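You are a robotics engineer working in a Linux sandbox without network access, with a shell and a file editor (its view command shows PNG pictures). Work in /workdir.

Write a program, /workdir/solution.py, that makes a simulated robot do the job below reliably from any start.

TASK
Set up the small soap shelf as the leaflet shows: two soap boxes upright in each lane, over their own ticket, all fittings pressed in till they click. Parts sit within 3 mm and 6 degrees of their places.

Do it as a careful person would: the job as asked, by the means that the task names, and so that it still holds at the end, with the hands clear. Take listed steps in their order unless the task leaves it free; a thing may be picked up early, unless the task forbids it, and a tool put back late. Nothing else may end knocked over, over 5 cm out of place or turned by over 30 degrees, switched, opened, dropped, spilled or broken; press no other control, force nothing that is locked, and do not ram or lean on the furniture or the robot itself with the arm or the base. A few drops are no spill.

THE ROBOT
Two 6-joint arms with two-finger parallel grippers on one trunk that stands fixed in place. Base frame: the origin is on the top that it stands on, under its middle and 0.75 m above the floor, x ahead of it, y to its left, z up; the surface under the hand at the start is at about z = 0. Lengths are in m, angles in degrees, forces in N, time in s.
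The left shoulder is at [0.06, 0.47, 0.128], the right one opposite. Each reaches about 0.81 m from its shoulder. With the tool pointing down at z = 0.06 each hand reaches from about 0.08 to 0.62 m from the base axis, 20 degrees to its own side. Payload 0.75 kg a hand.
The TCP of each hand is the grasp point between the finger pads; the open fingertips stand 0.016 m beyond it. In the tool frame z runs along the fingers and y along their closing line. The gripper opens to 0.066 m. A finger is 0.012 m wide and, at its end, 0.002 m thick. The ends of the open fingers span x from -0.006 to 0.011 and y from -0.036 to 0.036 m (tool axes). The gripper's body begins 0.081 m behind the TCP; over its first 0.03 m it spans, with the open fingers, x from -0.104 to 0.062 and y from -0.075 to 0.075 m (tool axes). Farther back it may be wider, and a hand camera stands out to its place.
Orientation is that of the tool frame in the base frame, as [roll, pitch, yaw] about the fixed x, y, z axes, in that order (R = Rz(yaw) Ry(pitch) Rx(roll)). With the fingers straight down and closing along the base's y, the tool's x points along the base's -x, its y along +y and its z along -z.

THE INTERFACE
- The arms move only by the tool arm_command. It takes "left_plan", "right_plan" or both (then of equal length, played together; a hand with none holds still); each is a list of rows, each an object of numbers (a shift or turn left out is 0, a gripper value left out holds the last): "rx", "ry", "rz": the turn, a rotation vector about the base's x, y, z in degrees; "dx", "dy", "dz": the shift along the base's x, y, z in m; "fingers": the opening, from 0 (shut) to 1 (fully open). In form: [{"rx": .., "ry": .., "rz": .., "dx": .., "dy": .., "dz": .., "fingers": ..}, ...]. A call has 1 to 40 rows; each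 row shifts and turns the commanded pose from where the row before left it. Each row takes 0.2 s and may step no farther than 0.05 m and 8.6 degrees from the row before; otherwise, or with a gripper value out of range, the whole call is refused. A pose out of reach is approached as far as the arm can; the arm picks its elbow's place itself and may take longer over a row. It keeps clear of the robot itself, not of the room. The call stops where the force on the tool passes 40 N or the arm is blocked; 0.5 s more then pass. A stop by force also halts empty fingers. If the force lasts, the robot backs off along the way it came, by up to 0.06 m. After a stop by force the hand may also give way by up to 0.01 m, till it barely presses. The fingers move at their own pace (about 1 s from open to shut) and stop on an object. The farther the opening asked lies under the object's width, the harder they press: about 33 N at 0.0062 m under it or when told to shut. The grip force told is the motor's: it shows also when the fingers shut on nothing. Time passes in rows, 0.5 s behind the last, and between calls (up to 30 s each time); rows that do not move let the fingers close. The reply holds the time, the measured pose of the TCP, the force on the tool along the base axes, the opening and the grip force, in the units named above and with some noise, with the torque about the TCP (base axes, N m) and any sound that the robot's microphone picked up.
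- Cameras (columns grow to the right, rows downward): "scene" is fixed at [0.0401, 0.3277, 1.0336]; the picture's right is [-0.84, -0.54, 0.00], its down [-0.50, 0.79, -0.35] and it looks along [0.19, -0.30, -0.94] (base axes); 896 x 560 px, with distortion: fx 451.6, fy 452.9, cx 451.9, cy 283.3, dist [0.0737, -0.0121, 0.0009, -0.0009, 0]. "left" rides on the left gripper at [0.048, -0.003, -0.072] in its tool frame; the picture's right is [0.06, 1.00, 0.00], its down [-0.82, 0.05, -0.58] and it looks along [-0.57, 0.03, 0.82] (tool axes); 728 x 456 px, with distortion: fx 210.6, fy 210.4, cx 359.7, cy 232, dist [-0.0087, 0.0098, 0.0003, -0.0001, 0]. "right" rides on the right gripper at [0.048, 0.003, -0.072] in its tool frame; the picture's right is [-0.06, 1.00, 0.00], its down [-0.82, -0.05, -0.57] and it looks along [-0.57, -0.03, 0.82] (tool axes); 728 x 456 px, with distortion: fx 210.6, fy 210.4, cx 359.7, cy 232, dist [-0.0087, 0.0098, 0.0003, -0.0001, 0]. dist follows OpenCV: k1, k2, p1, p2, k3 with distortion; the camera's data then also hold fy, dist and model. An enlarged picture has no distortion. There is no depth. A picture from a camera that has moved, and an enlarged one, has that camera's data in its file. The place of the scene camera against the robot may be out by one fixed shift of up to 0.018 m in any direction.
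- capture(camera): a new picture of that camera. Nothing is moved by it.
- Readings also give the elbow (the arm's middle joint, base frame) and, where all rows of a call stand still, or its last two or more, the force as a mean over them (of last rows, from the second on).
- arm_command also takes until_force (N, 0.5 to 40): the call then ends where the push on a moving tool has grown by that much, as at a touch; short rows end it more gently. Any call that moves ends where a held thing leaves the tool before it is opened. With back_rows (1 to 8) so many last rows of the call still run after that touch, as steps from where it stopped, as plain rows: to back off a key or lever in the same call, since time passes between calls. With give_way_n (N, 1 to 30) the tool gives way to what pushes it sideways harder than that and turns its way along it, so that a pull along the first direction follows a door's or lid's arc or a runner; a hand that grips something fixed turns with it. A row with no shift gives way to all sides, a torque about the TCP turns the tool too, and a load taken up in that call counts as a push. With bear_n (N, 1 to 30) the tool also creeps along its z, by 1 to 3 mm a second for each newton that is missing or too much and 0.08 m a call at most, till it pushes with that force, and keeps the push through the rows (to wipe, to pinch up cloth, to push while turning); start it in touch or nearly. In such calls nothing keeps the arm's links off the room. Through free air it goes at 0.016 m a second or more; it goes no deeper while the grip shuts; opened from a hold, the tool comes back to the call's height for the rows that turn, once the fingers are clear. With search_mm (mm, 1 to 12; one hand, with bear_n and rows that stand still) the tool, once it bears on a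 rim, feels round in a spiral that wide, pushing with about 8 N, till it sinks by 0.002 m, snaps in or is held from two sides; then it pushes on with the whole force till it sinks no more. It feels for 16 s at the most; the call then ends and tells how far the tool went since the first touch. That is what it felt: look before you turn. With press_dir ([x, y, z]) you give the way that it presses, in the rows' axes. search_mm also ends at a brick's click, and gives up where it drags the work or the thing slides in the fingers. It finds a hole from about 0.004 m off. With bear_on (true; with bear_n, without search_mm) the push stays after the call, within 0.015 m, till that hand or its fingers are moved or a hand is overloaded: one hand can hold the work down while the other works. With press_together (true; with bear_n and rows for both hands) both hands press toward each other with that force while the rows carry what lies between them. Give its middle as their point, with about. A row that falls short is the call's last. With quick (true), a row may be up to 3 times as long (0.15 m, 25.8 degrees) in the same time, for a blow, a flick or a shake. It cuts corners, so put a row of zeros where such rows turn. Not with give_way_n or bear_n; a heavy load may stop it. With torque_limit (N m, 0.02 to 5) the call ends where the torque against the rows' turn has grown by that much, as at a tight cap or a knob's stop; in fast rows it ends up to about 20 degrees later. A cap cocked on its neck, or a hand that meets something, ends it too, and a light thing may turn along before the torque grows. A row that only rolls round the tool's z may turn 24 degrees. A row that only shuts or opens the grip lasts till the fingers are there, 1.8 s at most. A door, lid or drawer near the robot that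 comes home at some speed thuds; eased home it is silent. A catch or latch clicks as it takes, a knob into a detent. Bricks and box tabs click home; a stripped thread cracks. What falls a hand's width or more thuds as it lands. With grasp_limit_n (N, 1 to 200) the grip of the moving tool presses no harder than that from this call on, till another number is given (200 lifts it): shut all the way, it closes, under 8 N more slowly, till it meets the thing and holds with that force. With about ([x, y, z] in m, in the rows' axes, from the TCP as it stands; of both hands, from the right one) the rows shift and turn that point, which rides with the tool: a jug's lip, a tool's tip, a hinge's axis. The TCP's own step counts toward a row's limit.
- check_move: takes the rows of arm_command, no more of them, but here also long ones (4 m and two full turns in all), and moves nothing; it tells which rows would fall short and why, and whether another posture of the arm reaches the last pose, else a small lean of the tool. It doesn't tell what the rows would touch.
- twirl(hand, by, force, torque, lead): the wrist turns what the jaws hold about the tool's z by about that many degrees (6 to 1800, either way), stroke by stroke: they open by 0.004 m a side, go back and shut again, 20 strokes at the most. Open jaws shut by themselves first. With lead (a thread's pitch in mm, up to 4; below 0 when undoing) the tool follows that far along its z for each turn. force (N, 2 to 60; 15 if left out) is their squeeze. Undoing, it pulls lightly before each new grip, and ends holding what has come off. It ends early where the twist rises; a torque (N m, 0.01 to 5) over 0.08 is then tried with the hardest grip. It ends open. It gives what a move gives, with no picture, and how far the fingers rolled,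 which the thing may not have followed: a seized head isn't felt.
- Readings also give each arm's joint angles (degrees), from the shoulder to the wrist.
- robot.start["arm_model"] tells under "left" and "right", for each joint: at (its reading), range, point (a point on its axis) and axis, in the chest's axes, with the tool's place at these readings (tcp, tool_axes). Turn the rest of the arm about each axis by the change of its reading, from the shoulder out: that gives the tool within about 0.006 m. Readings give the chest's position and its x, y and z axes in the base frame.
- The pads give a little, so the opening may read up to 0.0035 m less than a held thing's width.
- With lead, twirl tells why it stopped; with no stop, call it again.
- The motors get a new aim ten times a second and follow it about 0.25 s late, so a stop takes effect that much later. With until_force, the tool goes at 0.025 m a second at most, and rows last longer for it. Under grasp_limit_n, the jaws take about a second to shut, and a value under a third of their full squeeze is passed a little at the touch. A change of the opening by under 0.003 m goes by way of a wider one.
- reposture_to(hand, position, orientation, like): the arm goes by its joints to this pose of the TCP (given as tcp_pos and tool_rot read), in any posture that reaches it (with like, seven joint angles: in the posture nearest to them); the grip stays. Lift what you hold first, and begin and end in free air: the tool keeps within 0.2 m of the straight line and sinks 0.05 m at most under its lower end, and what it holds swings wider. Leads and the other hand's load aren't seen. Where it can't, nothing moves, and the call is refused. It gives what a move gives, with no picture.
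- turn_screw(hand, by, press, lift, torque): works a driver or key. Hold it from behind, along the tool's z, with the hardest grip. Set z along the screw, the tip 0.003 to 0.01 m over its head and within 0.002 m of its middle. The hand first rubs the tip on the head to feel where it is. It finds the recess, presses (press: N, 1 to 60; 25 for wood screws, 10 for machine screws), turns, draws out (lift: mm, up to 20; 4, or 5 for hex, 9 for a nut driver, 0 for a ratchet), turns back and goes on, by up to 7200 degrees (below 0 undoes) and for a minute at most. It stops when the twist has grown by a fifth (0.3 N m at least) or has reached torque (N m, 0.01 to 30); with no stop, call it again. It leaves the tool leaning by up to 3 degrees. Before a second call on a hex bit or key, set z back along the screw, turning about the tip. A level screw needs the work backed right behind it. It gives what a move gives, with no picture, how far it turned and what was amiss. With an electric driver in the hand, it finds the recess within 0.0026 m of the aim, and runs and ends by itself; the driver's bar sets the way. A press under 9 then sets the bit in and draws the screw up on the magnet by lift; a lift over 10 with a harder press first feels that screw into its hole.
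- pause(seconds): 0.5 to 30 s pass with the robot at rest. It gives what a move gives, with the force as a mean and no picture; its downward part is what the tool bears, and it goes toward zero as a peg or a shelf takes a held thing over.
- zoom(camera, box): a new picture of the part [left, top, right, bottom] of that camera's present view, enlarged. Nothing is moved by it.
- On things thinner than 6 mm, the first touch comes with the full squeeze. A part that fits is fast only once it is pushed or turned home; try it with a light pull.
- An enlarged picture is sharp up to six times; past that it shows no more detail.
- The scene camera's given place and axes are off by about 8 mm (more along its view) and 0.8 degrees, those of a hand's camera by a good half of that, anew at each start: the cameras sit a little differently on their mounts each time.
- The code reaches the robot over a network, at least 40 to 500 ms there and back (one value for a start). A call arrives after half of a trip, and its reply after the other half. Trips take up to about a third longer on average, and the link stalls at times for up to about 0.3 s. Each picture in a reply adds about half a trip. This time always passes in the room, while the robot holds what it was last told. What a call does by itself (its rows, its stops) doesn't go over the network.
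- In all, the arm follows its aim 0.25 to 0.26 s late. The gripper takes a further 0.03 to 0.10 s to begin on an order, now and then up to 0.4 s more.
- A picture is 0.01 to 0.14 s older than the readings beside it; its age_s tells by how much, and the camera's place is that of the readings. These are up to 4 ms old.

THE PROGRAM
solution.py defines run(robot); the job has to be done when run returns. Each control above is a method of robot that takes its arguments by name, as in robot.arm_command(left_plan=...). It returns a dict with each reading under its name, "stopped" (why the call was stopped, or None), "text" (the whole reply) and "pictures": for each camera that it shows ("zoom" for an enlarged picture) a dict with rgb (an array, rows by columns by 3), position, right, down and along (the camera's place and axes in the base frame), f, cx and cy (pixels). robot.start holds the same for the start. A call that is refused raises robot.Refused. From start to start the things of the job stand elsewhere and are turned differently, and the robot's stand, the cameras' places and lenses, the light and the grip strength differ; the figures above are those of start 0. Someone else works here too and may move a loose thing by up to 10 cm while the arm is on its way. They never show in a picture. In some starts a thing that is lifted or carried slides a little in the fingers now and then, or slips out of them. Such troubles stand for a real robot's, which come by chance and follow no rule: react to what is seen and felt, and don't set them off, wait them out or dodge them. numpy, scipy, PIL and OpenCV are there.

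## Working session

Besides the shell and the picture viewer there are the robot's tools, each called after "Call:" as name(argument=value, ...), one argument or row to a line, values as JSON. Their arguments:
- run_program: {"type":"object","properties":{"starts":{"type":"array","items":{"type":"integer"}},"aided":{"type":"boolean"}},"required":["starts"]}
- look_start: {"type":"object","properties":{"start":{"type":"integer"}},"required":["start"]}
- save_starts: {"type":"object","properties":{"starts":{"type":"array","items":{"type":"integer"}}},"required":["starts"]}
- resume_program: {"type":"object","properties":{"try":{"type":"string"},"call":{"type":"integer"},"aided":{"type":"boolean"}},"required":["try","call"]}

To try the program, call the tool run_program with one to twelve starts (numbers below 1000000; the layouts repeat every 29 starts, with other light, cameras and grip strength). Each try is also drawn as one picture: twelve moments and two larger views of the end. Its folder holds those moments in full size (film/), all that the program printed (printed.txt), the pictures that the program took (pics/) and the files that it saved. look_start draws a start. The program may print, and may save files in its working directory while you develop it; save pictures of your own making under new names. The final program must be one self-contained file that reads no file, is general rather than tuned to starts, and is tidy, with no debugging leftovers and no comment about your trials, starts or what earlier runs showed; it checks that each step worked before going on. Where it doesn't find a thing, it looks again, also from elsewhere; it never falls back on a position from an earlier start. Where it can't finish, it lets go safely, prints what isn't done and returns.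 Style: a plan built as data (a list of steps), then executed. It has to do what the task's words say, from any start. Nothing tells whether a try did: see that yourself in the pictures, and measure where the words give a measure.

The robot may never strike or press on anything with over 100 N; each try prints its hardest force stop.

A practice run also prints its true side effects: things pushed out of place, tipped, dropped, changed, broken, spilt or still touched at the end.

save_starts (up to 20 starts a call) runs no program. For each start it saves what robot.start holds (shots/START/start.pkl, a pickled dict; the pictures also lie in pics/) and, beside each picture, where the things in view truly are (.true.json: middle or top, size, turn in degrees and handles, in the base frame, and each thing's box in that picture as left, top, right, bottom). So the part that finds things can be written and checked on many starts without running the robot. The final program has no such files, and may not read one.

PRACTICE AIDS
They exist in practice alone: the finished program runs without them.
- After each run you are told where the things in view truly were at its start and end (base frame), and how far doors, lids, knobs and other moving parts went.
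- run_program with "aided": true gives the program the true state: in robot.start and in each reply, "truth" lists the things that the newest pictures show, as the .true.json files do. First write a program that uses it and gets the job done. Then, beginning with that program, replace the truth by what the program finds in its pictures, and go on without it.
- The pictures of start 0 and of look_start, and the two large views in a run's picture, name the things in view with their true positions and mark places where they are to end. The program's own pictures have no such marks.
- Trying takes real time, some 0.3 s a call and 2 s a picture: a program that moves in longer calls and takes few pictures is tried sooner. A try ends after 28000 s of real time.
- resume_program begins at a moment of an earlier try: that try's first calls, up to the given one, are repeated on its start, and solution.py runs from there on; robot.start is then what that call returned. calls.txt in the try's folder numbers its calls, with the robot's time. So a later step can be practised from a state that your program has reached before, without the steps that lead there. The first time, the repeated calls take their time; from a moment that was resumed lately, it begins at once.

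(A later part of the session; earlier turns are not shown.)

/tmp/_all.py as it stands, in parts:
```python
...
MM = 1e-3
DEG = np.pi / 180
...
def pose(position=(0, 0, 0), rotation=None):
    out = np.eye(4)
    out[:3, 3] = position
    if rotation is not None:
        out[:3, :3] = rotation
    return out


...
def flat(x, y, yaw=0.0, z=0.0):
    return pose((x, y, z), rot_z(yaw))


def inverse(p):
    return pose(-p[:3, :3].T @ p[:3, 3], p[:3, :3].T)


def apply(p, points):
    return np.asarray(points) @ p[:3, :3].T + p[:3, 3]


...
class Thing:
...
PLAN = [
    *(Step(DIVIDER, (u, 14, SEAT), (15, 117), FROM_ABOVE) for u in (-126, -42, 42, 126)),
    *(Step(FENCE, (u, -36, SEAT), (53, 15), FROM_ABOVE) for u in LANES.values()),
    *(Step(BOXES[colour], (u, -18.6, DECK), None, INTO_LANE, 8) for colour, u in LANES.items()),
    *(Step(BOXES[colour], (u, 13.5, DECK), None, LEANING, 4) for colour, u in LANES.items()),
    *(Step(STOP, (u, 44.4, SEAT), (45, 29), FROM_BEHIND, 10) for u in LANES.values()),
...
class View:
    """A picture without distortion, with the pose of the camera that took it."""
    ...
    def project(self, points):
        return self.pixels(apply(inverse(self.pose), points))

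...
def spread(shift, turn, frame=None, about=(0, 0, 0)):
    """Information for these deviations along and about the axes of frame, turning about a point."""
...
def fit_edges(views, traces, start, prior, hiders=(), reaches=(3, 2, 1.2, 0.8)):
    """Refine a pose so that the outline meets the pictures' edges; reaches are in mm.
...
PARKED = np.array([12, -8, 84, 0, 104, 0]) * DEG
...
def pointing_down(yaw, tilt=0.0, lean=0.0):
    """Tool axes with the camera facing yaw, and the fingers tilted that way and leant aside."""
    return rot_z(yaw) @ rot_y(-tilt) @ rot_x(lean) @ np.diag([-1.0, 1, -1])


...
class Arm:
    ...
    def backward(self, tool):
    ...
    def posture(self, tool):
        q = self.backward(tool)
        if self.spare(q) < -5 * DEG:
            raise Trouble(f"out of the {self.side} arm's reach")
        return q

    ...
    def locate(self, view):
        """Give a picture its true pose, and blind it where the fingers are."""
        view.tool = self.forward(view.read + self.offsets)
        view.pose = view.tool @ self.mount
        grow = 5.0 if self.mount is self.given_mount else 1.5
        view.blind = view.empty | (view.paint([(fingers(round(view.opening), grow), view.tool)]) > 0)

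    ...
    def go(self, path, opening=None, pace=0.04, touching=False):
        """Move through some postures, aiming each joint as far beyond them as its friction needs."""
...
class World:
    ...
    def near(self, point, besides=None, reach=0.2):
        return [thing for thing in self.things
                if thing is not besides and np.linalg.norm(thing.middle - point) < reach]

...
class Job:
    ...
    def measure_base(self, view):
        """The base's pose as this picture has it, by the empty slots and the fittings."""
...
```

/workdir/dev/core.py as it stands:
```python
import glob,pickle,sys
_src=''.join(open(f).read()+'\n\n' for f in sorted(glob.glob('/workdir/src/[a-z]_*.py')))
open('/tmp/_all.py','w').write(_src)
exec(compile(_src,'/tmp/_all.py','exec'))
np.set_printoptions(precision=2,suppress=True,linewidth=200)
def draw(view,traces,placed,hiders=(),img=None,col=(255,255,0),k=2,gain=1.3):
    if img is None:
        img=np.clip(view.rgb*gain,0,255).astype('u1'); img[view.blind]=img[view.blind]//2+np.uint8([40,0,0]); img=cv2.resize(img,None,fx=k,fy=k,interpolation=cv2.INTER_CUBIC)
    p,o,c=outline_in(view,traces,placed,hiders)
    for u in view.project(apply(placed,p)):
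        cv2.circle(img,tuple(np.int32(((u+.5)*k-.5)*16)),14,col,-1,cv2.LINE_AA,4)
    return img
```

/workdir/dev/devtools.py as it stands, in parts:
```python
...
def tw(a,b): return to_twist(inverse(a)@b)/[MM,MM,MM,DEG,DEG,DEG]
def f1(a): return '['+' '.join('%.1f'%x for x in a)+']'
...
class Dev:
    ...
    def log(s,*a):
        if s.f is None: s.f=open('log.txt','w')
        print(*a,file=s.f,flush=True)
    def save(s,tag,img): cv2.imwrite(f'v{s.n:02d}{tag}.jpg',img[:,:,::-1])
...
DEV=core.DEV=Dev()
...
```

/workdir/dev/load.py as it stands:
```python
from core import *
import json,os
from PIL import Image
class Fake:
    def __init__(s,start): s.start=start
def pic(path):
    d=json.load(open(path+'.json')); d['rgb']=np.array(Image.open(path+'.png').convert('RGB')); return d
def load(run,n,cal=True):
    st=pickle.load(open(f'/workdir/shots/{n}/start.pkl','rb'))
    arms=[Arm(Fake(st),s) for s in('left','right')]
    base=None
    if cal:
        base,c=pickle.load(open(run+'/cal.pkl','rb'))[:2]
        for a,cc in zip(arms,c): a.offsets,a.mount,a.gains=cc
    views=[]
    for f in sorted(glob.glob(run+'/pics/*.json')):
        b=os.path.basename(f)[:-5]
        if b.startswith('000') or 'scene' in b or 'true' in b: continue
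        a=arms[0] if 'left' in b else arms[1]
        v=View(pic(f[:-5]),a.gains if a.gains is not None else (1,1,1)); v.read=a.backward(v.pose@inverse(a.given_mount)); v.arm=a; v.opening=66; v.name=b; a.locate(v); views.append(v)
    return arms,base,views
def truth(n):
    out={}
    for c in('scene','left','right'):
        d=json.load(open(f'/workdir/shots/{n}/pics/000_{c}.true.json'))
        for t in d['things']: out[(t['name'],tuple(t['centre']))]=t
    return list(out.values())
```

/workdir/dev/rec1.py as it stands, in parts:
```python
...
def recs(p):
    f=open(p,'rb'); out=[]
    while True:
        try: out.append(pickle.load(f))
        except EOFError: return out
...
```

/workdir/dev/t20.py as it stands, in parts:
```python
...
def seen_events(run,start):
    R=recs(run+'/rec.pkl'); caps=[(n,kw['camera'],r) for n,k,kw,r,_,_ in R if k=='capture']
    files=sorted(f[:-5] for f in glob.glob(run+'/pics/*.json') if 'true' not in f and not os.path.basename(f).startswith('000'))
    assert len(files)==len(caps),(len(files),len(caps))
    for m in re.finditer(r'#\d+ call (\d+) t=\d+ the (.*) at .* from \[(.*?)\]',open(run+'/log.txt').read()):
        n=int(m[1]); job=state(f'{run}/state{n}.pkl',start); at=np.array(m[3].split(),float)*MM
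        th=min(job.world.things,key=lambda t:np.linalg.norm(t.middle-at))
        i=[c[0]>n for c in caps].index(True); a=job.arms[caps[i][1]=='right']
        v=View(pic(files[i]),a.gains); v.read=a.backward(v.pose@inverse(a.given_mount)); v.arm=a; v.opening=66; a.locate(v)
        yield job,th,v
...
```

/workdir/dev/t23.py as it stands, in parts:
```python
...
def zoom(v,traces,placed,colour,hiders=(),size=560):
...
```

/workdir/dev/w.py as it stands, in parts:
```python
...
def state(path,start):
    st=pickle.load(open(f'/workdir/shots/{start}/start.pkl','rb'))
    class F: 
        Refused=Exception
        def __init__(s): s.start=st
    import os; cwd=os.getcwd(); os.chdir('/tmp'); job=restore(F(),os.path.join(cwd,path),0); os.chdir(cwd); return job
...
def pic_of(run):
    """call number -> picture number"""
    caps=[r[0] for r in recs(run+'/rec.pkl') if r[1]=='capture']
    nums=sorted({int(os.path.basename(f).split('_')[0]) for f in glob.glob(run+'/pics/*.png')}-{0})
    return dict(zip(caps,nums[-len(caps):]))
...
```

View /workdir/start0/pics/000_scene.png

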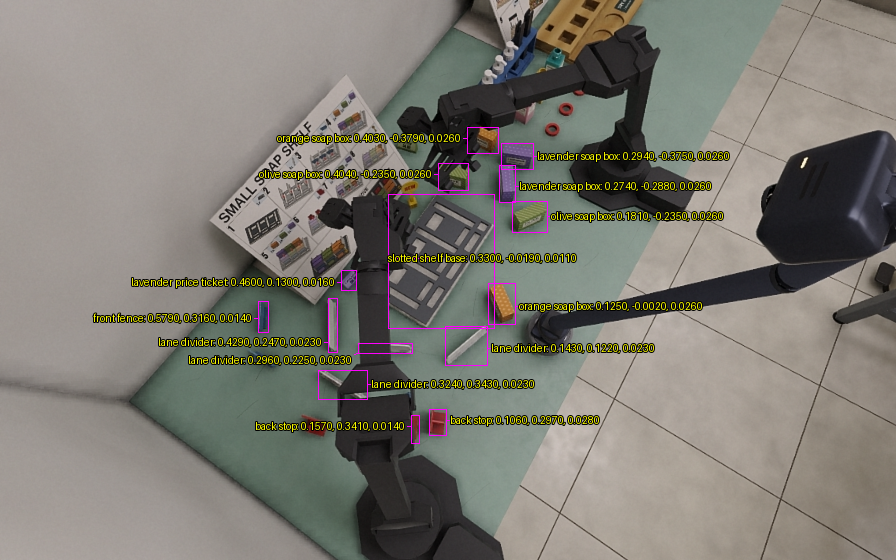

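```bash
cd /workdir; for r in runs/002_start1 runs/003_start3; do echo $r; ls $r $r/pics | tr '\n' ' ' | cut -c1-1500; echo; done; find runs -name '*zoom*.png' | wc -l; cat dev/kit2.py | head -40
```

```text
runs/002_start1
runs/002_start1: pics  runs/002_start1/pics: 000_left.json 000_left.png 000_right.json 000_right.png 000_scene.json 000_scene.png 

runs/003_start3
runs/003_start3: calls.txt film film.png pics printed.txt solution.py  runs/003_start3/pics: 000_left.json 000_left.png 000_right.json 000_right.png 000_scene.json 000_scene.png 002_scene.json 002_scene.png 003_zoom.json 003_zoom.png 004_zoom.json 004_zoom.png 005_zoom.json 005_zoom.png 006_zoom.json 006_zoom.png 007_zoom.json 007_zoom.png 008_zoom.json 008_zoom.png 009_zoom.json 009_zoom.png 010_zoom.json 010_zoom.png 011_zoom.json 011_zoom.png 

88
import numpy as np, pickle
from kin import *
def down(yaw,tilt=0,roll=0): return rz(np.radians(yaw))@ry(np.radians(-tilt))@rx(np.radians(roll))@np.diag([-1.,1,-1])
class Cmd:
    def __init__(s,robot):
        s.r=robot; s.last=robot.start; s.log=[]
        s.q={h:ik(h,*pose(s.last,h)) for h in SG}
    def rows(s,h,q1,step=0.04):
        q0=s.q[h]; n=1
        while True:
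            P=[fk(h,q0+(q1-q0)*i/n) for i in range(n+1)]
            D=[np.r_[b[0]-a[0],Rot.from_matrix(b[1]@a[1].T).as_rotvec(degrees=True)] for a,b in zip(P,P[1:])]
            if all(np.linalg.norm(d[:3])<step and np.linalg.norm(d[3:])<8.4 for d in D): break
            n+=1
        return [dict(zip(('dx','dy','dz','rx','ry','rz'),map(float,d))) for d in D]
    def go(s,h,p,R=None,fingers=None,tail=0,step=0.04,**kw):
        q1=ik(h,np.array(p,float),R) if R is not None else np.array(p)
        rows=s.rows(h,q1,step)+[{'dx':0.0}]*tail
        if fingers is not None: rows[0]['fingers']=fingers
        q0=s.q[h]
        for i in range(0,len(rows),40):
            s.last=s.r.arm_command(**{h+'_plan':rows[i:i+40]},**kw)
            if s.last['stopped']: break
        s.q[h]=q1
        if s.last['stopped']:
            print(s.last['stopped']); s.q[h]=ik(h,*pose(s.last,h))
        s.log.append((h,q0,q1,s.last))
        return s.last
def lookposes(h,target,n,rng):
    out=[]
    while len(out)<n:
        R=down(rng.uniform(-180,180),rng.uniform(-25,25),rng.uniform(-15,15))
        p=np.array([rng.uniform(0.15,0.47),rng.uniform(-0.05,0.42)*-SG[h],rng.uniform(0.14,0.3)])
        q=ik(h,p,R)
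        if q is None or abs(q[5])>2.9 or q[4]>2.1 or q[4]<0.4 or q[1]<-0.22 or q[2]<0.5: continue
        if (p+R@[-0.104,0,-0.1])[0]>0.53: continue
        c=R.T@(target-p)-[0.048,0,-0.072]
        z=c@[-0.574,0,0.819]; v=c@[-0.819,0,-0.574]/z; u=c[1]/z
        if z>0 and -0.8<v<-0.25 and abs(u)<0.8: out.append(q)
    return out
```

```bash
cd /workdir; find runs -name '*zoom*.png' | sed 's/\/pics.*//' | sort | uniq -c; python3 - <<'E'
import cv2,glob,numpy as np
fs=sorted(glob.glob('runs/00[34]*/pics/*zoom*.png'))
ims=[]
for f in fs[:48]:
    im=cv2.resize(cv2.imread(f),(200,140)); cv2.putText(im,f[5:8]+f[14]+'/'+f.split('/')[-1][:3],(2,12),0,.45,(0,0,255),1); ims.append(im)
while len(ims)%6: ims.append(ims[0]*0)
cv2.imwrite('dev/m.png',np.vstack([np.hstack(ims[i:i+6]) for i in range(0,len(ims),6)]))
E
```

```text
      9 runs/003_start3
      3 runs/004_start0
      3 runs/004_start1
      3 runs/005_start0
      3 runs/005_start2
      3 runs/005_start3
      3 runs/005_start4
      3 runs/005_start5
      3 runs/005_start6
      3 runs/005_start7
     34 runs/006_start7
     14 runs/008_start15
      4 runs/011_start0
```

View /workdir/dev/m.png

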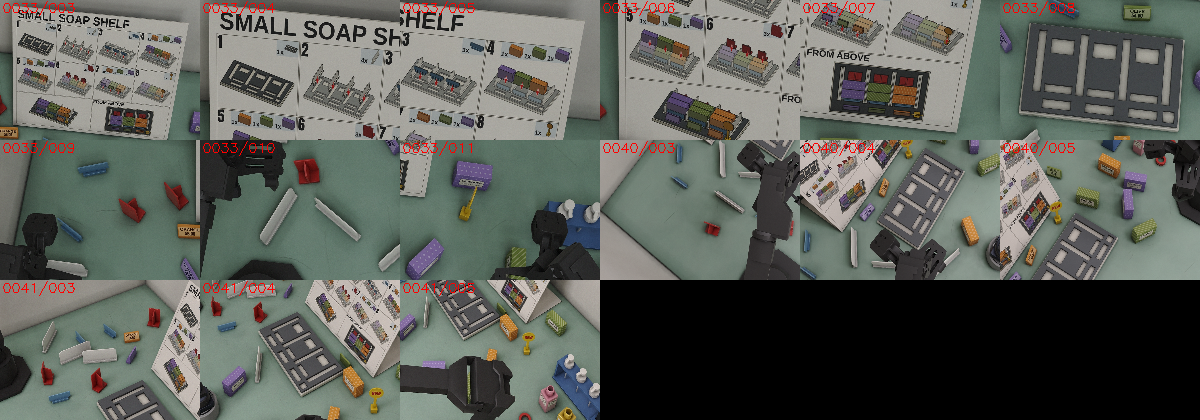

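```bash
cd /workdir; cat > solution.py <<'E'
import sys; sys.path.insert(0,'/workdir/dev')
from devtools import *
def run(robot):
    job=Job(robot)
    for a in job.arms: a.go([PARKED])
    a=job.arms[1]
    a.go([a.posture(pose((0.40,-0.03,0.15),pointing_down(0,20*DEG)))])
    r=robot.capture(camera='right')
    v=View(r['pictures']['right'])
    for p in ((0.55,-0.04,0.04),(0.55,0.13,0.04)):
        u,w=v.project(np.array(p))
        for h in (110,65):
            robot.zoom(camera='right',box=[int(u-h),int(w-h*.63),int(u+h),int(w+h*.63)])
E
```

```text
(no output)
```

Call:
run_program(
  starts=[11],
  aided=true,
)

```text
start 11: the program ran to its end; ended at 11 s after 8 calls; force stops 0; side effects: none; picture: runs/036_start11/film.png
truly, at the start (base frame, m): slotted shelf base middle [0.378, 0.05, 0.011], turned -90.0 degrees; lavender soap box middle [0.506, -0.371, 0.026], turned 176.0 degrees; lavender soap box middle [0.294, -0.18, 0.026], turned 110.0 degrees; olive soap box middle [0.4, -0.285, 0.026], turned -80.0 degrees; olive soap box middle [0.499, -0.166, 0.026], turned 67.0 degrees; orange soap box middle [0.167, -0.2, 0.026], turned -106.0 degrees; orange soap box middle [0.204, -0.059, 0.026], turned -101.0 degrees; lane divider middle [0.229, 0.254, 0.023], turned -95.0 degrees; lane divider middle [0.329, 0.297, 0.023], turned -83.0 degrees; lane divider middle [0.272, 0.399, 0.023], turned -114.0 degrees; lane divider middle [0.209, 0.166, 0.023], turned 87.0 degrees; front fence middle [0.666, 0.497, 0.014], turned 56.0 degrees; back stop middle [0.334, 0.533, 0.028], turned -23.0 degrees; lavender price ticket middle [0.464, 0.263, 0.016], turned 44.0 degrees; front fence middle [0.453, 0.341, 0.014], turned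 70.0 degrees; back stop middle [0.22, 0.475, 0.028], turned 44.0 degrees
truly, at the end (base frame, m): slotted shelf base middle [0.378, 0.05, 0.011], turned -90.0 degrees; lavender soap box middle [0.506, -0.371, 0.026], turned 176.0 degrees; lavender soap box middle [0.294, -0.18, 0.026], turned 110.0 degrees; olive soap box middle [0.4, -0.285, 0.026], turned -80.0 degrees; olive soap box middle [0.499, -0.166, 0.026], turned 67.0 degrees; orange soap box middle [0.167, -0.2, 0.026], turned -106.0 degrees; orange soap box middle [0.204, -0.059, 0.026], turned -101.0 degrees; lane divider middle [0.229, 0.254, 0.023], turned -95.0 degrees; lane divider middle [0.329, 0.297, 0.023], turned -83.0 degrees; lane divider middle [0.272, 0.399, 0.023], turned -114.0 degrees; lane divider middle [0.209, 0.166, 0.023], turned 87.0 degrees; front fence middle [0.666, 0.497, 0.014], turned 56.0 degrees; back stop middle [0.334, 0.533, 0.028], turned -23.0 degrees; lavender price ticket middle [0.464, 0.263, 0.016], turned 44.0 degrees; front fence middle [0.453, 0.341, 0.014], turned 70.0 degrees; back stop middle [0.22, 0.475, 0.028], turned 44.0 degrees
```

View /workdir/runs/036_start11/pics/005_zoom.png

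```text
The path /workdir/runs/036_start11/pics/005_zoom.png does not exist. Please provide a valid path.
```

```bash
ls /workdir/runs/036_start11/pics
```

```text
000_left.json
000_left.png
000_right.json
000_right.png
000_scene.json
000_scene.png
005_right.json
005_right.png
006_zoom.json
006_zoom.png
007_zoom.json
007_zoom.png
008_zoom.json
008_zoom.png
009_zoom.json
009_zoom.png
```

View /workdir/runs/036_start11/pics/006_zoom.png

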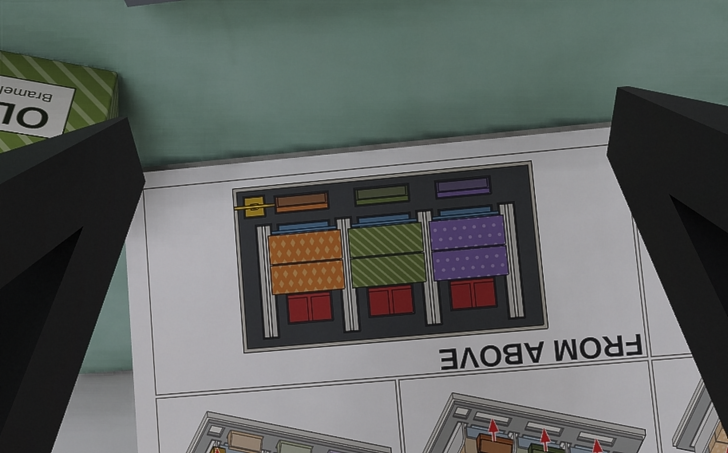

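View /workdir/runs/036_start11/pics/007_zoom.png

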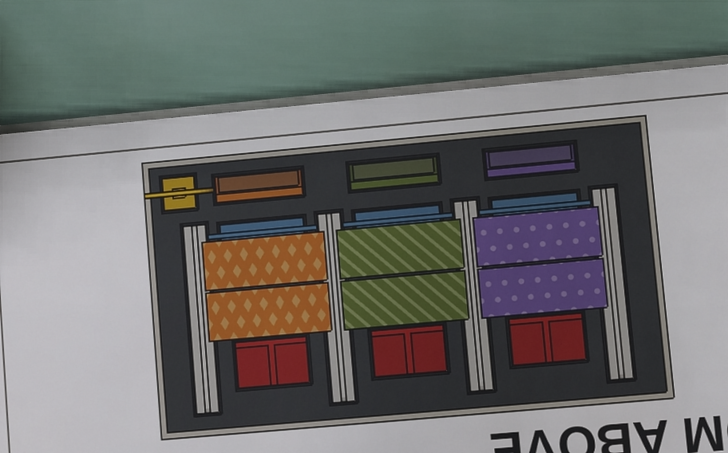

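```bash
cd /workdir; python3 - <<'E'
import cv2,numpy as np
im=cv2.imread('runs/036_start11/pics/007_zoom.png'); print(im.shape)
src=np.float32([[646,115.5],[142,163.5],[161.5,439],[674,397.5]]); dst=np.float32([[-156,-86],[156,-86],[156,86],[-156,86]])
g=cv2.cvtColor(im,cv2.COLOR_BGR2GRAY).astype('f4')
def rect(H,S=4):
    u,v=np.meshgrid(np.arange(-165,165,1/S),np.arange(-95,95,1/S))
    p=cv2.perspectiveTransform(np.dstack([u,v]).astype('f4'),H)
    return cv2.remap(im,p,None,cv2.INTER_CUBIC),u[0],v[:,0]
H=cv2.getPerspectiveTransform(dst,src)
for it in range(3):
    r,U,V=rect(H); G=r.astype('f4').mean(2)
    # outer black line
    def line(axis,sign):
        pts=[]
        for t in (np.arange(-140,141,10) if axis else np.arange(-50,76,10)):
            if axis: prof=G[:,abs(U-t)<3].mean(1); X=V; c=86*sign
            else: prof=G[abs(V-t)<3].mean(0); X=U; c=156*sign
            m=abs(X-c)<1.6; k=prof[m].argmin(); pts.append((t,X[m][k]))
        return np.polyfit(*np.array(pts).T,1)
    L={(a,s):line(a,s) for a in(0,1) for s in(-1,1)}
    new=[]
    for u,v in dst:
        new.append((np.polyval(L[0,np.sign(u)],v),np.polyval(L[1,np.sign(v)],u)))
    H=H@cv2.getPerspectiveTransform(dst,np.float32(new))
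r,U,V=rect(H); cv2.imwrite('dev/m.png',r[::-1])
for u0 in (-84,0,84):
  for du in (10,30):
    prof=r[:,abs(abs(U-u0)-du)<3.5].astype('f4').max(2).mean(1)
    mins=[(round(V[k],1),int(prof[k])) for k in range(3,len(V)-3) if prof[k]==prof[k-3:k+4].min() and prof[max(k-8,0):k+9].max()-prof[k]>25]
    print(u0,du,[(float(a),b) for a,b in mins])
prof=r[:,abs(abs(U-84)-10)<6].astype('f4').max(2).mean(1)
print([(float(v),int(p)) for v,p in zip(V[::2],prof[::2]) if -40<v<-30 or -7<v<2 or 25<v<35])
E
```

```text
(453, 728, 3)
-84 10 [(-86.0, 36), (-82.0, 24), (-73.0, 27), (-63.0, 32), (-55.5, 28), (-44.5, 28), (-43.2, 28), (-37.5, 41), (-34.5, 44), (-33.0, 45), (-2.8, 33), (-1.5, 35), (29.0, 28), (34.0, 54), (59.0, 31), (82.0, 23), (86.0, 38)]
-84 30 [(-86.0, 37), (-82.0, 25), (-37.8, 33), (-34.5, 34), (-33.2, 35), (-2.8, 33), (-1.5, 35), (28.8, 32), (82.0, 23), (86.0, 38)]
0 10 [(-86.0, 39), (-82.0, 27), (-73.0, 26), (-63.0, 28), (-56.8, 27), (-43.2, 31), (-37.5, 45), (-34.8, 47), (-33.0, 33), (-2.8, 28), (-1.5, 27), (28.8, 24), (34.0, 56), (59.0, 31), (60.2, 30), (82.0, 24), (86.0, 39)]
0 30 [(-86.0, 41), (-82.0, 27), (-37.8, 34), (-34.5, 36), (-33.2, 29), (-2.8, 30), (-1.5, 29), (28.8, 27), (82.0, 25), (86.0, 41)]
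84 10 [(-86.0, 42), (-82.0, 27), (-73.2, 29), (-63.0, 38), (-56.5, 33), (-43.5, 33), (-37.5, 49), (-34.8, 50), (-33.2, 42), (-2.8, 40), (-1.8, 41), (29.0, 32), (34.0, 63), (59.0, 35), (60.2, 33), (82.0, 28), (86.0, 45)]
84 30 [(-86.0, 44), (-82.0, 28), (-66.8, 40), (-63.8, 40), (-37.8, 37), (-34.5, 37), (-33.5, 38), (-2.8, 40), (-1.8, 39), (28.8, 36), (82.0, 27), (86.0, 44)]
[(-39.5, 114), (-39.0, 118), (-38.5, 115), (-38.0, 76), (-37.5, 49), (-37.0, 78), (-36.5, 119), (-36.0, 127), (-35.5, 107), (-35.0, 63), (-34.5, 54), (-34.0, 80), (-33.5, 56), (-33.0, 48), (-32.5, 107), (-32.0, 151), (-31.5, 149), (-31.0, 146), (-30.5, 146), (-6.5, 146), (-6.0, 146), (-5.5, 146), (-5.0, 146), (-4.5, 152), (-4.0, 148), (-3.5, 99), (-3.0, 47), (-2.5, 44), (-2.0, 45), (-1.5, 43), (-1.0, 85), (-0.5, 141), (0.0, 150), (0.5, 146), (1.0, 146), (1.5, 145), (25.5, 147), (26.0, 147), (26.5, 146), (27.0, 153), (27.5, 147), (28.0, 96), (28.5, 45), (29.0, 33), (29.5, 36), (30.0, 36), (30.5, 49), (31.0, 86), (31.5, 118), (32.0, 126), (32.5, 125), (33.0, 117), (33.5, 85), (34.0, 63), (34.5, 80)]
```

View /workdir/dev/m.png

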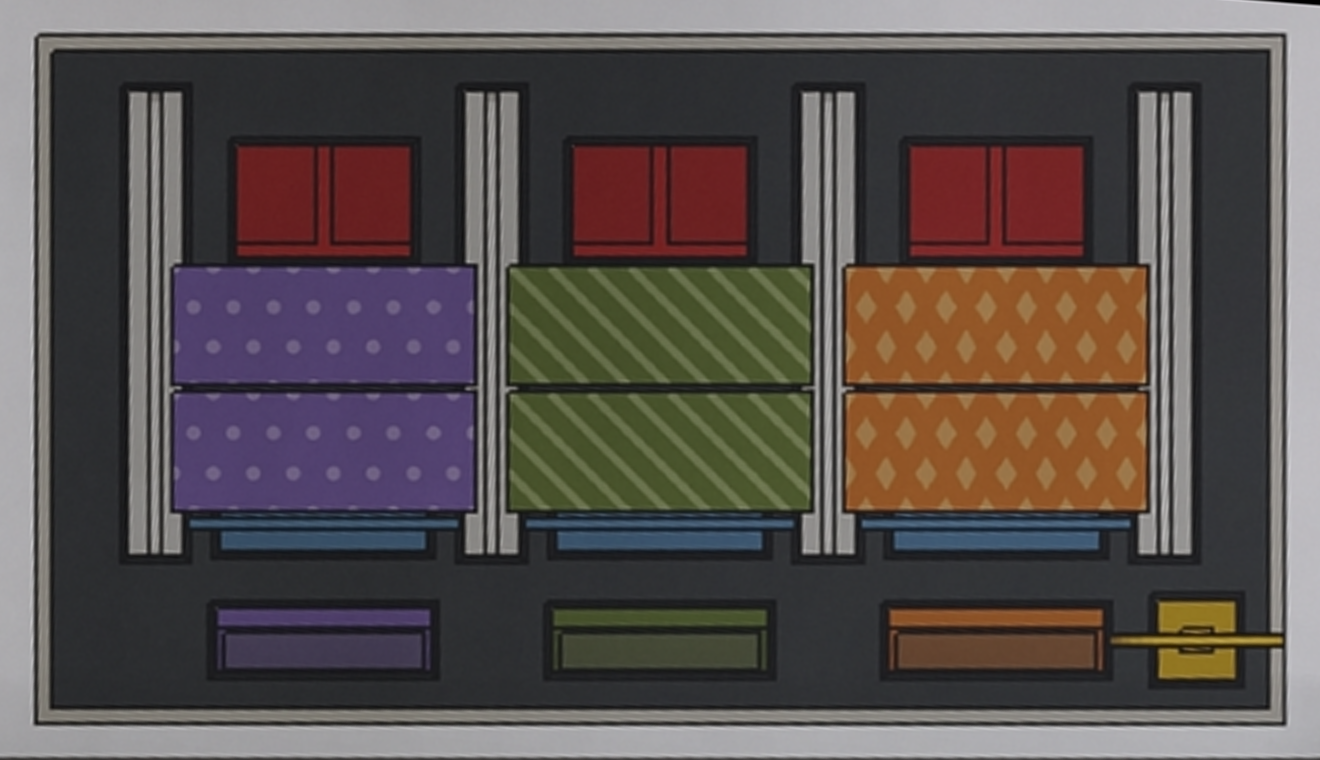

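```bash
cd /workdir; grep -n -A22 "final" runs/032_start12/log.txt | grep -A20 "box at 84" | cut -c1-190 | head -70; cat dev/rec1.py
```

```text
152:#10 call 256 t=462 the orange box at 84, -18.6 mm on the base right final from [429.8 -264.2 25.9] tips (0, 0, 30) slant 5/5
153-  seen 0.97 175 [-0.2 -0.3 -0.3 0.1 0.1 -0.4] | true-mine [0.4 1.3 0.4] yaw 0.1 tilt 0 vs 0.1
154-    at [0.4 -0.2 1.0] [0.3 -0.0 -0.2] F [-0.9 1.2 1.1] 
155-    at [-0.2 0.7 -0.1] [0.3 -0.1 -0.1] F [-1.3 0.2 2.7] 
156-    at [-0.2 -0.2 0.4] [-0.3 0.1 0.1] F [-1.2 0.5 1.2] 
157-  gripped 29.3 of 30 F 33.0
158-  held 0.98 165 [0.2 0.1 -1.5 0.2 0.0 -0.1] open 29.3 | true-mine [1.4 0.6 0.5] yaw -0.2 tilt 1 vs 0.9
159-  base 0.90 530 [0.6 -0.4 -0.8 -0.1 0.1 0.0]
160-    at [-0.8 -1.1 -1.0] [-0.2 0.0 -0.0] F [-10.0 4.7 0.4] 
161-    at [-0.3 -0.4 -1.2] [0.1 -0.1 0.2] F [-7.8 3.4 -1.0] 
162-    at [1.1 1.2 1.5] [0.1 0.1 0.0] F [-9.1 4.5 -1.8] 
163-    at [0.1 0.6 1.1] [0.2 0.3 0.0] F [-7.6 4.6 -0.4] 
164-    at [0.2 0.6 -0.4] [0.4 0.8 -0.1] F [-9.3 5.0 -0.3] 
165-    at [0.0 0.7 -1.8] [0.4 0.7 0.2] F [-9.3 4.4 -1.3] 
166-    at [-0.0 -0.7 0.9] [-0.2 0.4 0.1] F [7.2 -2.8 -0.9] 
167-    at [-0.2 -0.7 0.2] [-0.1 0.2 0.0] F [-2.3 1.3 7.5] 
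168-    at [-0.2 -0.7 0.2] [-0.1 0.2 0.0] F [6.0 -3.0 -0.6] 
169-    at [-0.3 -0.7 0.5] [-0.1 0.2 0.0] F [-2.9 1.9 0.0] released
170-  check 0.87 | true-mine [-1.0 -1.2 0.0] yaw 0.0 tilt 0 vs 0.0
171-#11 call 279 t=495 the lavender box at -84, 13.5 mm on the base right RELAY to [140.0 60.0 0.0] from [321.2 -160.7 25.9] tips (0, 0, 30) slant 0/0
172-  seen 0.90 188 [-0.4 0.6 -0.2 0.2 0.3 -0.3] | true-mine [1.6 0.8 0.3] yaw -0.5 tilt 0 vs 0.4
--
239:#15 call 368 t=609 the orange box at 84, 13.5 mm on the base right final from [438.1 -181.0 25.9] tips (0, 0, 38) slant 15/19
240-  seen 1.00 140 [-0.2 -0.9 -0.5 -0.0 0.3 0.5] | true-mine [-0.4 1.5 0.5] yaw -0.3 tilt 0 vs 0.3
241-    at [-0.7 -0.1 1.4] [0.0 0.1 0.1] F [-0.7 1.4 2.4] 
242-    at [-1.0 0.1 -0.5] [-0.0 0.1 0.4] F [-0.8 1.5 1.7] 
243-    at [0.8 -0.2 -0.9] [0.3 -0.0 0.1] F [-1.6 1.9 2.0] 
244-  gripped 29.3 of 30 F 33.1
245-  held 0.98 88 [-0.6 0.1 -1.0 0.2 1.2 0.1] open 29.3 | true-mine [-0.9 -1.7 0.8] yaw 0.2 tilt 12 vs 12.0
246-  base 0.96 198 [0.7 -0.0 -0.8 0.0 -0.1 0.1]
247-    at [0.9 0.9 -1.3] [0.5 0.3 0.0] F [-7.8 6.9 0.7] 
248-    at [-0.7 0.6 2.8] [0.4 0.6 -0.2] F [-1.0 0.8 -2.4] 
249-    at [-0.4 0.2 0.9] [0.3 0.6 -0.3] F [-3.5 2.9 -1.5] 
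250-    at [0.8 0.5 -3.4] [-0.0 0.1 -0.0] F [-8.6 7.0 -1.0] 
251-    at [0.9 -0.5 1.1] [-0.0 0.0 0.1] F [-0.5 1.3 -3.8] 
252-    at [-0.4 -0.4 2.6] [0.3 0.1 -0.1] F [-7.8 7.0 -0.3] 
253-    at [0.7 1.7 -1.2] [0.4 0.2 0.1] F [-8.2 5.7 -0.2] 
254-    at [-0.9 -1.5 1.4] [0.0 0.2 -0.1] F [-2.9 2.0 -2.5] 
255-    at [0.2 -0.5 -2.0] [0.1 0.3 0.0] F [-9.0 6.3 -1.4] 
256-    at [0.1 1.3 0.8] [0.4 0.6 -0.1] F [-8.1 6.4 1.3] 
257-    at [0.5 1.1 0.7] [0.7 0.5 0.3] F [0.2 -1.1 1.1] 
258-    at [0.7 0.8 0.6] [0.8 0.4 0.4] F [0.4 -0.5 -1.8] 
259-    at [0.5 0.3 1.1] [0.6 0.4 0.5] F [0.1 0.3 -1.1] released
from load import *
import sys
def recs(p):
    f=open(p,'rb'); out=[]
    while True:
        try: out.append(pickle.load(f))
        except EOFError: return out
def replay(run,start):
    st=pickle.load(open(f'/workdir/shots/{start}/start.pkl','rb'))
    return st,recs(run+'/rec.pkl')
if __name__=='__main__':
    st,R=replay('/workdir/runs/013_start3',3)
    arms=[Arm(Fake(st),s) for s in('left','right')]
    a=arms[1]
    for n,k,kw,r,aims,dt in R:
        if k!='arm_command' or 'right_plan' not in kw: continue
        q0=a.read.copy(); aim0,slack0=aims[1]
        T=a.forward(aim0)
        for row in kw['right_plan']:
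            T=pose(T[:3,3]+[row.get(x,0) for x in('dx','dy','dz')],cv2.Rodrigues(np.array([row.get(x,0.) for x in('rx','ry','rz')])*DEG)[0]@T[:3,:3])
        aim1=a.backward(T); a.note(r)
        print(n,len(kw['right_plan']),'daim',(aim1-aim0)/DEG,'dread',(a.read-q0)/DEG,'aim-read',(aim1-a.read)/DEG,'F',r['right_force'],'z %.1f'%(r['right_tcp_pos'][2]*1e3))
```

```bash
cd /workdir/dev; cat load.py w.py; cat t56.py; ls ../runs/032_start12 | head -30; ls ../runs/032_start12/pics | sed -n '60,70p'
```

```text
from core import *
import json,os
from PIL import Image
class Fake:
    def __init__(s,start): s.start=start
def pic(path):
    d=json.load(open(path+'.json')); d['rgb']=np.array(Image.open(path+'.png').convert('RGB')); return d
def load(run,n,cal=True):
    st=pickle.load(open(f'/workdir/shots/{n}/start.pkl','rb'))
    arms=[Arm(Fake(st),s) for s in('left','right')]
    base=None
    if cal:
        base,c=pickle.load(open(run+'/cal.pkl','rb'))[:2]
        for a,cc in zip(arms,c): a.offsets,a.mount,a.gains=cc
    views=[]
    for f in sorted(glob.glob(run+'/pics/*.json')):
        b=os.path.basename(f)[:-5]
        if b.startswith('000') or 'scene' in b or 'true' in b: continue
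        a=arms[0] if 'left' in b else arms[1]
        v=View(pic(f[:-5]),a.gains if a.gains is not None else (1,1,1)); v.read=a.backward(v.pose@inverse(a.given_mount)); v.arm=a; v.opening=66; v.name=b; a.locate(v); views.append(v)
    return arms,base,views
def truth(n):
    out={}
    for c in('scene','left','right'):
        d=json.load(open(f'/workdir/shots/{n}/pics/000_{c}.true.json'))
        for t in d['things']: out[(t['name'],tuple(t['centre']))]=t
    return list(out.values())
from rec1 import *
from devtools import *
def state(path,start):
    st=pickle.load(open(f'/workdir/shots/{start}/start.pkl','rb'))
    class F: 
        Refused=Exception
        def __init__(s): s.start=st
    import os; cwd=os.getcwd(); os.chdir('/tmp'); job=restore(F(),os.path.join(cwd,path),0); os.chdir(cwd); return job
def why(W,arm,q,op,ign=None):
    tool=arm.forward(q); o=[]
    for nm,shape in(('fingers',fingers(op)),*((f'body{i}',Shape([b],5*MM)) for i,b in enumerate(BODY))):
      for (n,b),m in zip(list(zip(('room','stand','base'),W.fixed))+[(t.kind.name,t.body) for t in W.things if t is not ign],[10,8,1]+[1 if t.fitted else 4 for t in W.things if t is not ign]):
        g=gap((shape,tool),b)
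        if g<(m+2)*MM: o.append((nm,n,round(g/MM)))
    elbow,corner=arm.elbow(q); wrist = tool[:3, 3] - tool[:3, 2] * HAND
    l1=np.linspace(arm.shoulder, elbow, 10); l2=np.linspace(elbow, wrist + unit(elbow - wrist) * 0.105, 8)
    for n,g in(('upper',gripper(op).nearest(apply(inverse(tool),l1),.1)-.025),('fore',gripper(op).nearest(apply(inverse(tool),l2),.1)-.025),('elbow',W.room.nearest(np.r_[l1,l2,[corner]],.1)-.045),('clutter',gripper(op).nearest(apply(inverse(tool),W.clutter),.1)-.006),('table',apply(tool,gripper(op).corners)[:,2].min()-.002)):
        if g<.002: o.append((n,round(g/MM)))
    return o
def explain(W,opts,k=8):
    for o in sorted(opts,key=lambda o:o.strain)[:k]: print('  ',o.arm.side,o.hold.grip.tips,round(o.strain,1),round(o.cost,1),slant(o.way[-1]@o.hold.tool),[why(W,o.arm,o.arm.backward(w@o.hold.tool),o.opening,o.thing) for w in (o.way[-1],o.way[0])])
def pic_of(run):
    """call number -> picture number"""
    caps=[r[0] for r in recs(run+'/rec.pkl') if r[1]=='capture']
    nums=sorted({int(os.path.basename(f).split('_')[0]) for f in glob.glob(run+'/pics/*.png')}-{0})
    return dict(zip(caps,nums[-len(caps):]))
def cmap(W,box=(.2,.8,-.75,-.2),s=1500):
    "top view of the clutter's heights: x up, y left"
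    x0,x1,y0,y1=box; img=np.zeros((int((x1-x0)*s),int((y1-y0)*s),3),'u1'); P=lambda p:(int((y1-p[1])*s),int((x1-p[0])*s))
    for c in W.clutter[np.argsort(W.clutter[:,2])]:
        a=np.array(P(c)); cv2.rectangle(img,a-3,a+3,cv2.applyColorMap(np.uint8([[c[2]/.15*255]]),cv2.COLORMAP_JET)[0,0].tolist(),-1)
    for o in W.things: cv2.polylines(img,[cv2.convexHull(np.int32([P(p) for p in apply(o.pose,o.kind.shape.corners)]))],True,(255,255,255),1)
    for k in np.arange(0,.9,.1):
        cv2.putText(img,'%.1f'%k,(2,P((k,0))[1]),0,.4,(255,255,255)); cv2.putText(img,'%.1f'%-k,(P((0,-k))[0],12),0,.4,(255,255,255))
    return img
from w import *
import sys,types
def heldview(d):
    v=View.__new__(View); v.raw=cv2.imdecode(d['rgb'],1); v.balance=np.float32([1,1,1]); v.focal,v.centre=d['focal'],d['centre']; v.size=np.array(v.rgb.shape[1::-1]); v.pose=d['cam']; v.tool=d['tool']
    v.blind=v.empty|(v.paint([(fingers(round(d['opening']),1.5),d['tool'])])>0); return v
def remeasure(f):
    d=pickle.load(open(f,'rb')); v=heldview(d); run=os.path.dirname(f); n=int(f.split('held')[-1][:-4])
    st=max(k for k in (int(s.split('state')[-1][:-4]) for s in glob.glob(run+'/state*.pkl')) if k<=n)
    S=pickle.load(open(f'{run}/state{st}.pkl','rb')); W=World(); W.base=S['base']; W.things=[Thing(KIND[k],p,ft) for k,p,ft in S['things'] if ft]
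    job=Job.__new__(Job); job.world=W; job.load=Load(None,Thing(KIND[d['kind']],np.eye(4)),None,d['pose'],[]); out={}
    DEV.held=lambda view,load,fit: out.update(fit=fit)
    job.measure_load(v); DEV.truth=d['truth']; DEV.job=job; DEV.tbase=None
    return d,v,job.load,out['fit']
if __name__=='__main__':
    for f in sys.argv[1:]:
        d,v,load,fit=remeasure(f); t=tw(v.tool@d['pose'],fit.pose)
        if fit.support<.7 or abs(t[4])>4: print(f[8:],d['kind'],f'{fit.support:.2f}',fit.count,f1(t),DEV.true(load.thing,fit.pose),flush=True)
calls.txt
film
film.png
held109.pkl
held128.pkl
held146.pkl
held164.pkl
held181.pkl
held198.pkl
held216.pkl
held241.pkl
held266.pkl
held289.pkl
held292.pkl
held310.pkl
held313.pkl
held335.pkl
held353.pkl
held379.pkl
held406.pkl
held423.pkl
held443.pkl
held462.pkl
held480.pkl
held497.pkl
held515.pkl
held535.pkl
held92.pkl
log.txt
pics
072_left.png
074_left.json
074_left.png
077_left.json
077_left.png
079_left.json
079_left.png
082_left.json
082_left.png
084_left.json
084_left.png
```

```bash
cd /workdir/dev; cat > t61.py <<'E'
from w import *
import re
def cases(runs):
  for run in runs:
    start=int(run.split('start')[-1]); R={r[0]:r for r in recs(run+'/rec.pkl')}; P=pic_of(run); L=open(run+'/log.txt').read().split('\n'); last=None
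    for n in sorted(int(s.split('state')[-1][:-4]) for s in glob.glob(run+'/state*.pkl')):
        d=pickle.load(open(f'{run}/state{n}.pkl','rb'))
        if not d['done'] or d['done'][-1]==last: continue
        last=d['done'][-1]
        if not 7<=last<13 or n not in R or R[n][1]!='capture': continue
        job=state(f'{run}/state{n}.pkl',start%29); side=R[n][2]['camera']; a=job.arms[side=='right']
        v=View(pic(f'{run}/pics/{P[n]:03d}_{side}'),a.gains); v.read=a.backward(v.pose@inverse(a.given_mount)); v.arm=a; v.opening=66; a.locate(v)
        step=PLAN[last]; tb=None
        for k in range(n,0,-1):
            T=R[k][3].get('truth') or []; T=T['things'] if isinstance(T,dict) else T
            b=[t for t in T if 'base' in t['name']]
            if b: tb=flat(*b[0]['centre'][:2],b[0]['yaw']*DEG); break
        T=R[n][3]['truth']; T=T['things'] if isinstance(T,dict) else T
        e=min((apply(inverse(tb),t['centre'])/MM-step.place-(0,0,26) for t in T if 'box' in t['name']),key=np.linalg.norm)
        i=[k for k,l in enumerate(L) if re.match(rf'#\d+ call {n} ',l)][0]
        rel=[l for l in L[:i] if 'released' in l][-1]; miss=np.array(rel.split('[')[1].split(']')[0].split(),float)
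        yield run,n,job,v,step,e,miss
if __name__=='__main__':
  out=[]
  for run,n,job,v,step,e,miss in cases(sys.argv[1:]):
    W=job.world; th=min(W.things,key=lambda t:np.linalg.norm((t.pose-W.base@step.seat)[:3,3]))
    DEV.base=lambda *a:0
    base=job.measure_base(v); ch=base@inverse(W.base)
    hid=[Thing(t.kind,ch@t.pose) for t in W.near(th.middle,th)]
    fit=fit_edges([v],th.kind.traces,ch@th.pose,spread(np.array((3,3,.3))*MM,np.array((.3,.3,2))*DEG),hid,(4,3,2,1.2,.8))
    m=tw(base@step.seat,fit.pose); out.append(np.r_[PLAN.index(step),e[:2],miss[:2],m[:2]])
    print(run[-11:],n,PLAN.index(step),v.arm.side[0],'true',f1(e[:2]),'miss',f1(miss[:2]),'seen',f1(m[[0,1,5]]),f'{fit.support:.2f}',fit.count,'!!'*(np.hypot(*e[:2])>2.6),flush=True)
  o=np.array(out); np.save('/tmp/boxes.npy',o)
  for nm,s in(('front',o[o[:,0]<10]),('rear',o[o[:,0]>=10])):
    for k,x in(('true',s[:,1:3]),('miss',s[:,3:5]),('true-miss',s[:,1:3]-s[:,3:5]),('true-seen',s[:,1:3]-s[:,5:7])): print(nm,k,x.mean(0).round(2),x.std(0).round(2))
E
python3 t61.py ../runs/017_* ../runs/018_* ../runs/019_* ../runs/030_* ../runs/032_* 2>&1 | tail -130
```

```text
Traceback (most recent call last):
  File "/workdir/dev/t61.py", line 25, in <module>
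    for run,n,job,v,step,e,miss in cases(sys.argv[1:]):
                                   ~~~~~^^^^^^^^^^^^^^
  File "/workdir/dev/t61.py", line 21, in cases
    rel=[l for l in L[:i] if 'released' in l][-1]; miss=np.array(rel.split('[')[1].split(']')[0].split(),float)
        ~~~~~~~~~~~~~~~~~~~~~~~~~~~~~~~~~~~~~^^^^
IndexError: list index out of range
```

```bash
cd /workdir/dev; sed -i "s/rel=\[l for l in L\[:i\] if 'released' in l\]\[-1\]/rel=[l for l in L[:i] if l.startswith('    at')][-1]/" t61.py; python3 t61.py ../runs/017_* ../runs/018_* ../runs/019_* ../runs/030_* ../runs/032_* 2>&1 | tail -130
```

```text
Traceback (most recent call last):
  File "/workdir/dev/t61.py", line 32, in <module>
    print(run[-11:],n,PLAN.index(step),v.arm.side[0],'true',f1(e[:2]),'miss',f1(miss[:2]),'seen',f1(m[[0,1,5]]),f'{fit.support:.2f}',fit.count,'!!'*(np.hypot(*e[:2])>2.6),flush=True)
                                                                                                                                               ~~~~^^~~~~~~~~~~~~~~~~~~~~~
TypeError: can't multiply sequence by non-int of type 'numpy.bool'
```

```bash
cd /workdir/dev; sed -i "s/'!!'\*(np.hypot(\*e\[:2\])>2.6)/'!!'*bool(np.hypot(*e[:2])>2.6)/" t61.py; python3 t61.py ../runs/017_* ../runs/018_* ../runs/019_* ../runs/030_* ../runs/032_* > /tmp/t61.txt 2>&1; grep -c true /tmp/t61.txt; grep '!!' /tmp/t61.txt; tail -32 /tmp/t61.txt
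```

```text
119
/017_start0 413 11 r true [-2.0 7.5] miss [-0.1 0.7] seen [-1.0 3.4 0.0] 0.50 57 !!
/017_start1 317 9 r true [-1.0 3.6] miss [-0.3 1.2] seen [-0.4 4.0 0.2] 0.78 162 !!
/017_start4 348 9 r true [-0.5 2.7] miss [-0.0 -0.5] seen [0.1 3.0 0.2] 0.94 143 !!
/018_start6 434 12 r true [1.0 7.5] miss [1.1 0.4] seen [0.8 6.3 0.6] 0.81 136 !!
/018_start7 242 7 r true [-1.2 2.4] miss [-0.6 0.3] seen [-1.3 1.8 -0.2] 0.82 172 !!
/018_start7 307 10 r true [-0.4 6.4] miss [0.4 -0.4] seen [-0.5 4.5 -2.4] 0.56 62 !!
/018_start7 476 12 r true [-2.4 7.1] miss [-1.3 -0.4] seen [-2.8 5.1 -3.1] 0.63 92 !!
019_start17 505 12 r true [1.0 6.5] miss [2.1 -0.4] seen [0.2 3.6 -1.8] 0.48 78 !!
/019_start8 416 12 r true [0.7 7.6] miss [0.6 0.7] seen [-0.9 1.5 -0.5] 0.28 38 !!
/019_start9 412 12 l true [0.8 7.6] miss [1.5 0.8] seen [1.0 3.4 -0.1] 0.46 75 !!
030_start10 305 10 r true [-2.0 5.5] miss [-1.5 -0.8] seen [-1.4 -1.5 2.6] 0.48 75 !!
030_start13 376 11 r true [-1.8 -2.5] miss [-0.3 0.6] seen [-1.4 -2.6 0.6] 0.41 40 !!
032_start11 367 10 l true [1.0 5.5] miss [0.6 -0.8] seen [1.7 2.1 0.1] 0.57 79 !!
032_start11 428 11 l true [-1.0 7.5] miss [-0.9 0.8] seen [-0.8 2.7 0.9] 0.61 75 !!
032_start11 452 12 r true [0.0 7.5] miss [-0.3 0.0] seen [-0.3 2.4 -0.2] 0.44 72 !!
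032_start12 324 10 l true [0.9 7.3] miss [0.5 0.1] seen [1.4 3.5 -0.7] 0.59 86 !!
032_start14 357 11 r true [2.0 8.5] miss [1.8 0.1] seen [2.4 1.5 0.7] 0.48 77 !!
032_start11 272 7 l true [2.0 -0.4] miss [0.8 1.3] seen [1.4 -0.2 -0.8] 0.97 138 
032_start11 300 8 r true [1.0 1.6] miss [0.3 -0.0] seen [0.5 1.3 -0.1] 0.81 113 
032_start11 325 9 r true [0.0 0.6] miss [-0.3 -0.2] seen [-0.6 1.0 0.1] 0.99 208 
032_start11 367 10 l true [1.0 5.5] miss [0.6 -0.8] seen [1.7 2.1 0.1] 0.57 79 !!
032_start11 428 11 l true [-1.0 7.5] miss [-0.9 0.8] seen [-0.8 2.7 0.9] 0.61 75 !!
032_start11 452 12 r true [0.0 7.5] miss [-0.3 0.0] seen [-0.3 2.4 -0.2] 0.44 72 !!
032_start12 230 7 l true [1.3 0.3] miss [1.2 -0.5] seen [1.5 -0.0 -0.1] 0.89 186 
032_start12 256 8 r true [-2.4 0.3] miss [-1.5 -0.1] seen [-1.7 0.8 -0.2] 0.86 120 
032_start12 279 9 r true [-1.0 -1.2] miss [-0.3 -0.7] seen [-0.4 -0.2 0.2] 0.96 166 
032_start12 324 10 l true [0.9 7.3] miss [0.5 0.1] seen [1.4 3.5 -0.7] 0.59 86 !!
032_start12 368 11 l true [-0.1 -0.5] miss [-0.2 0.5] seen [2.8 0.2 -0.1] 0.64 87 
032_start12 395 12 r true [1.1 1.0] miss [0.5 0.3] seen [1.7 1.8 1.1] 0.93 150 
032_start14 254 7 r true [0.0 0.6] miss [-0.1 -0.4] seen [0.3 0.4 0.2] 0.86 120 
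032_start14 276 8 r true [-0.0 -0.4] miss [0.1 -0.7] seen [0.4 -0.0 -0.2] 0.93 141 
032_start14 297 9 r true [0.0 1.6] miss [-0.6 0.5] seen [-0.0 1.1 -0.0] 0.86 153 
032_start14 336 10 l true [0.0 1.5] miss [-1.0 0.2] seen [0.2 1.1 0.1] 0.99 106 
032_start14 357 11 r true [2.0 8.5] miss [1.8 0.1] seen [2.4 1.5 0.7] 0.48 77 !!
032_start14 379 12 r true [1.0 1.5] miss [0.7 1.0] seen [1.0 1.5 1.1] 0.84 112 
032_start15 244 7 l true [2.0 1.6] miss [2.4 1.5] seen [1.7 1.5 0.5] 0.82 158 
032_start15 266 8 r true [-0.0 -0.4] miss [-0.1 -1.2] seen [0.0 -0.4 0.2] 0.91 127 
032_start15 287 9 r true [-1.0 0.6] miss [-1.1 -1.2] seen [-1.4 0.2 0.1] 0.80 169 
032_start15 309 10 r true [1.0 0.5] miss [0.8 0.6] seen [0.4 0.3 0.4] 0.92 148 
032_start15 329 11 r true [1.0 1.5] miss [1.8 0.6] seen [1.2 -3.4 -0.7] 0.49 50 
032_start15 349 12 r true [0.0 0.5] miss [0.4 0.3] seen [-0.3 1.1 0.3] 0.90 122 
front true [-0.26  0.78] [1.06 1.08]
front miss [ 0.12 -0.03] [0.85 0.64]
front true-miss [-0.38  0.8 ] [0.66 0.93]
front true-seen [-0.11  0.03] [0.47 0.54]
rear true [-0.02  1.99] [1.03 3.03]
rear miss [0.26 0.27] [0.81 0.65]
rear true-miss [-0.28  1.72] [0.69 3.14]
rear true-seen [-0.28  1.12] [0.83 2.12]
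```

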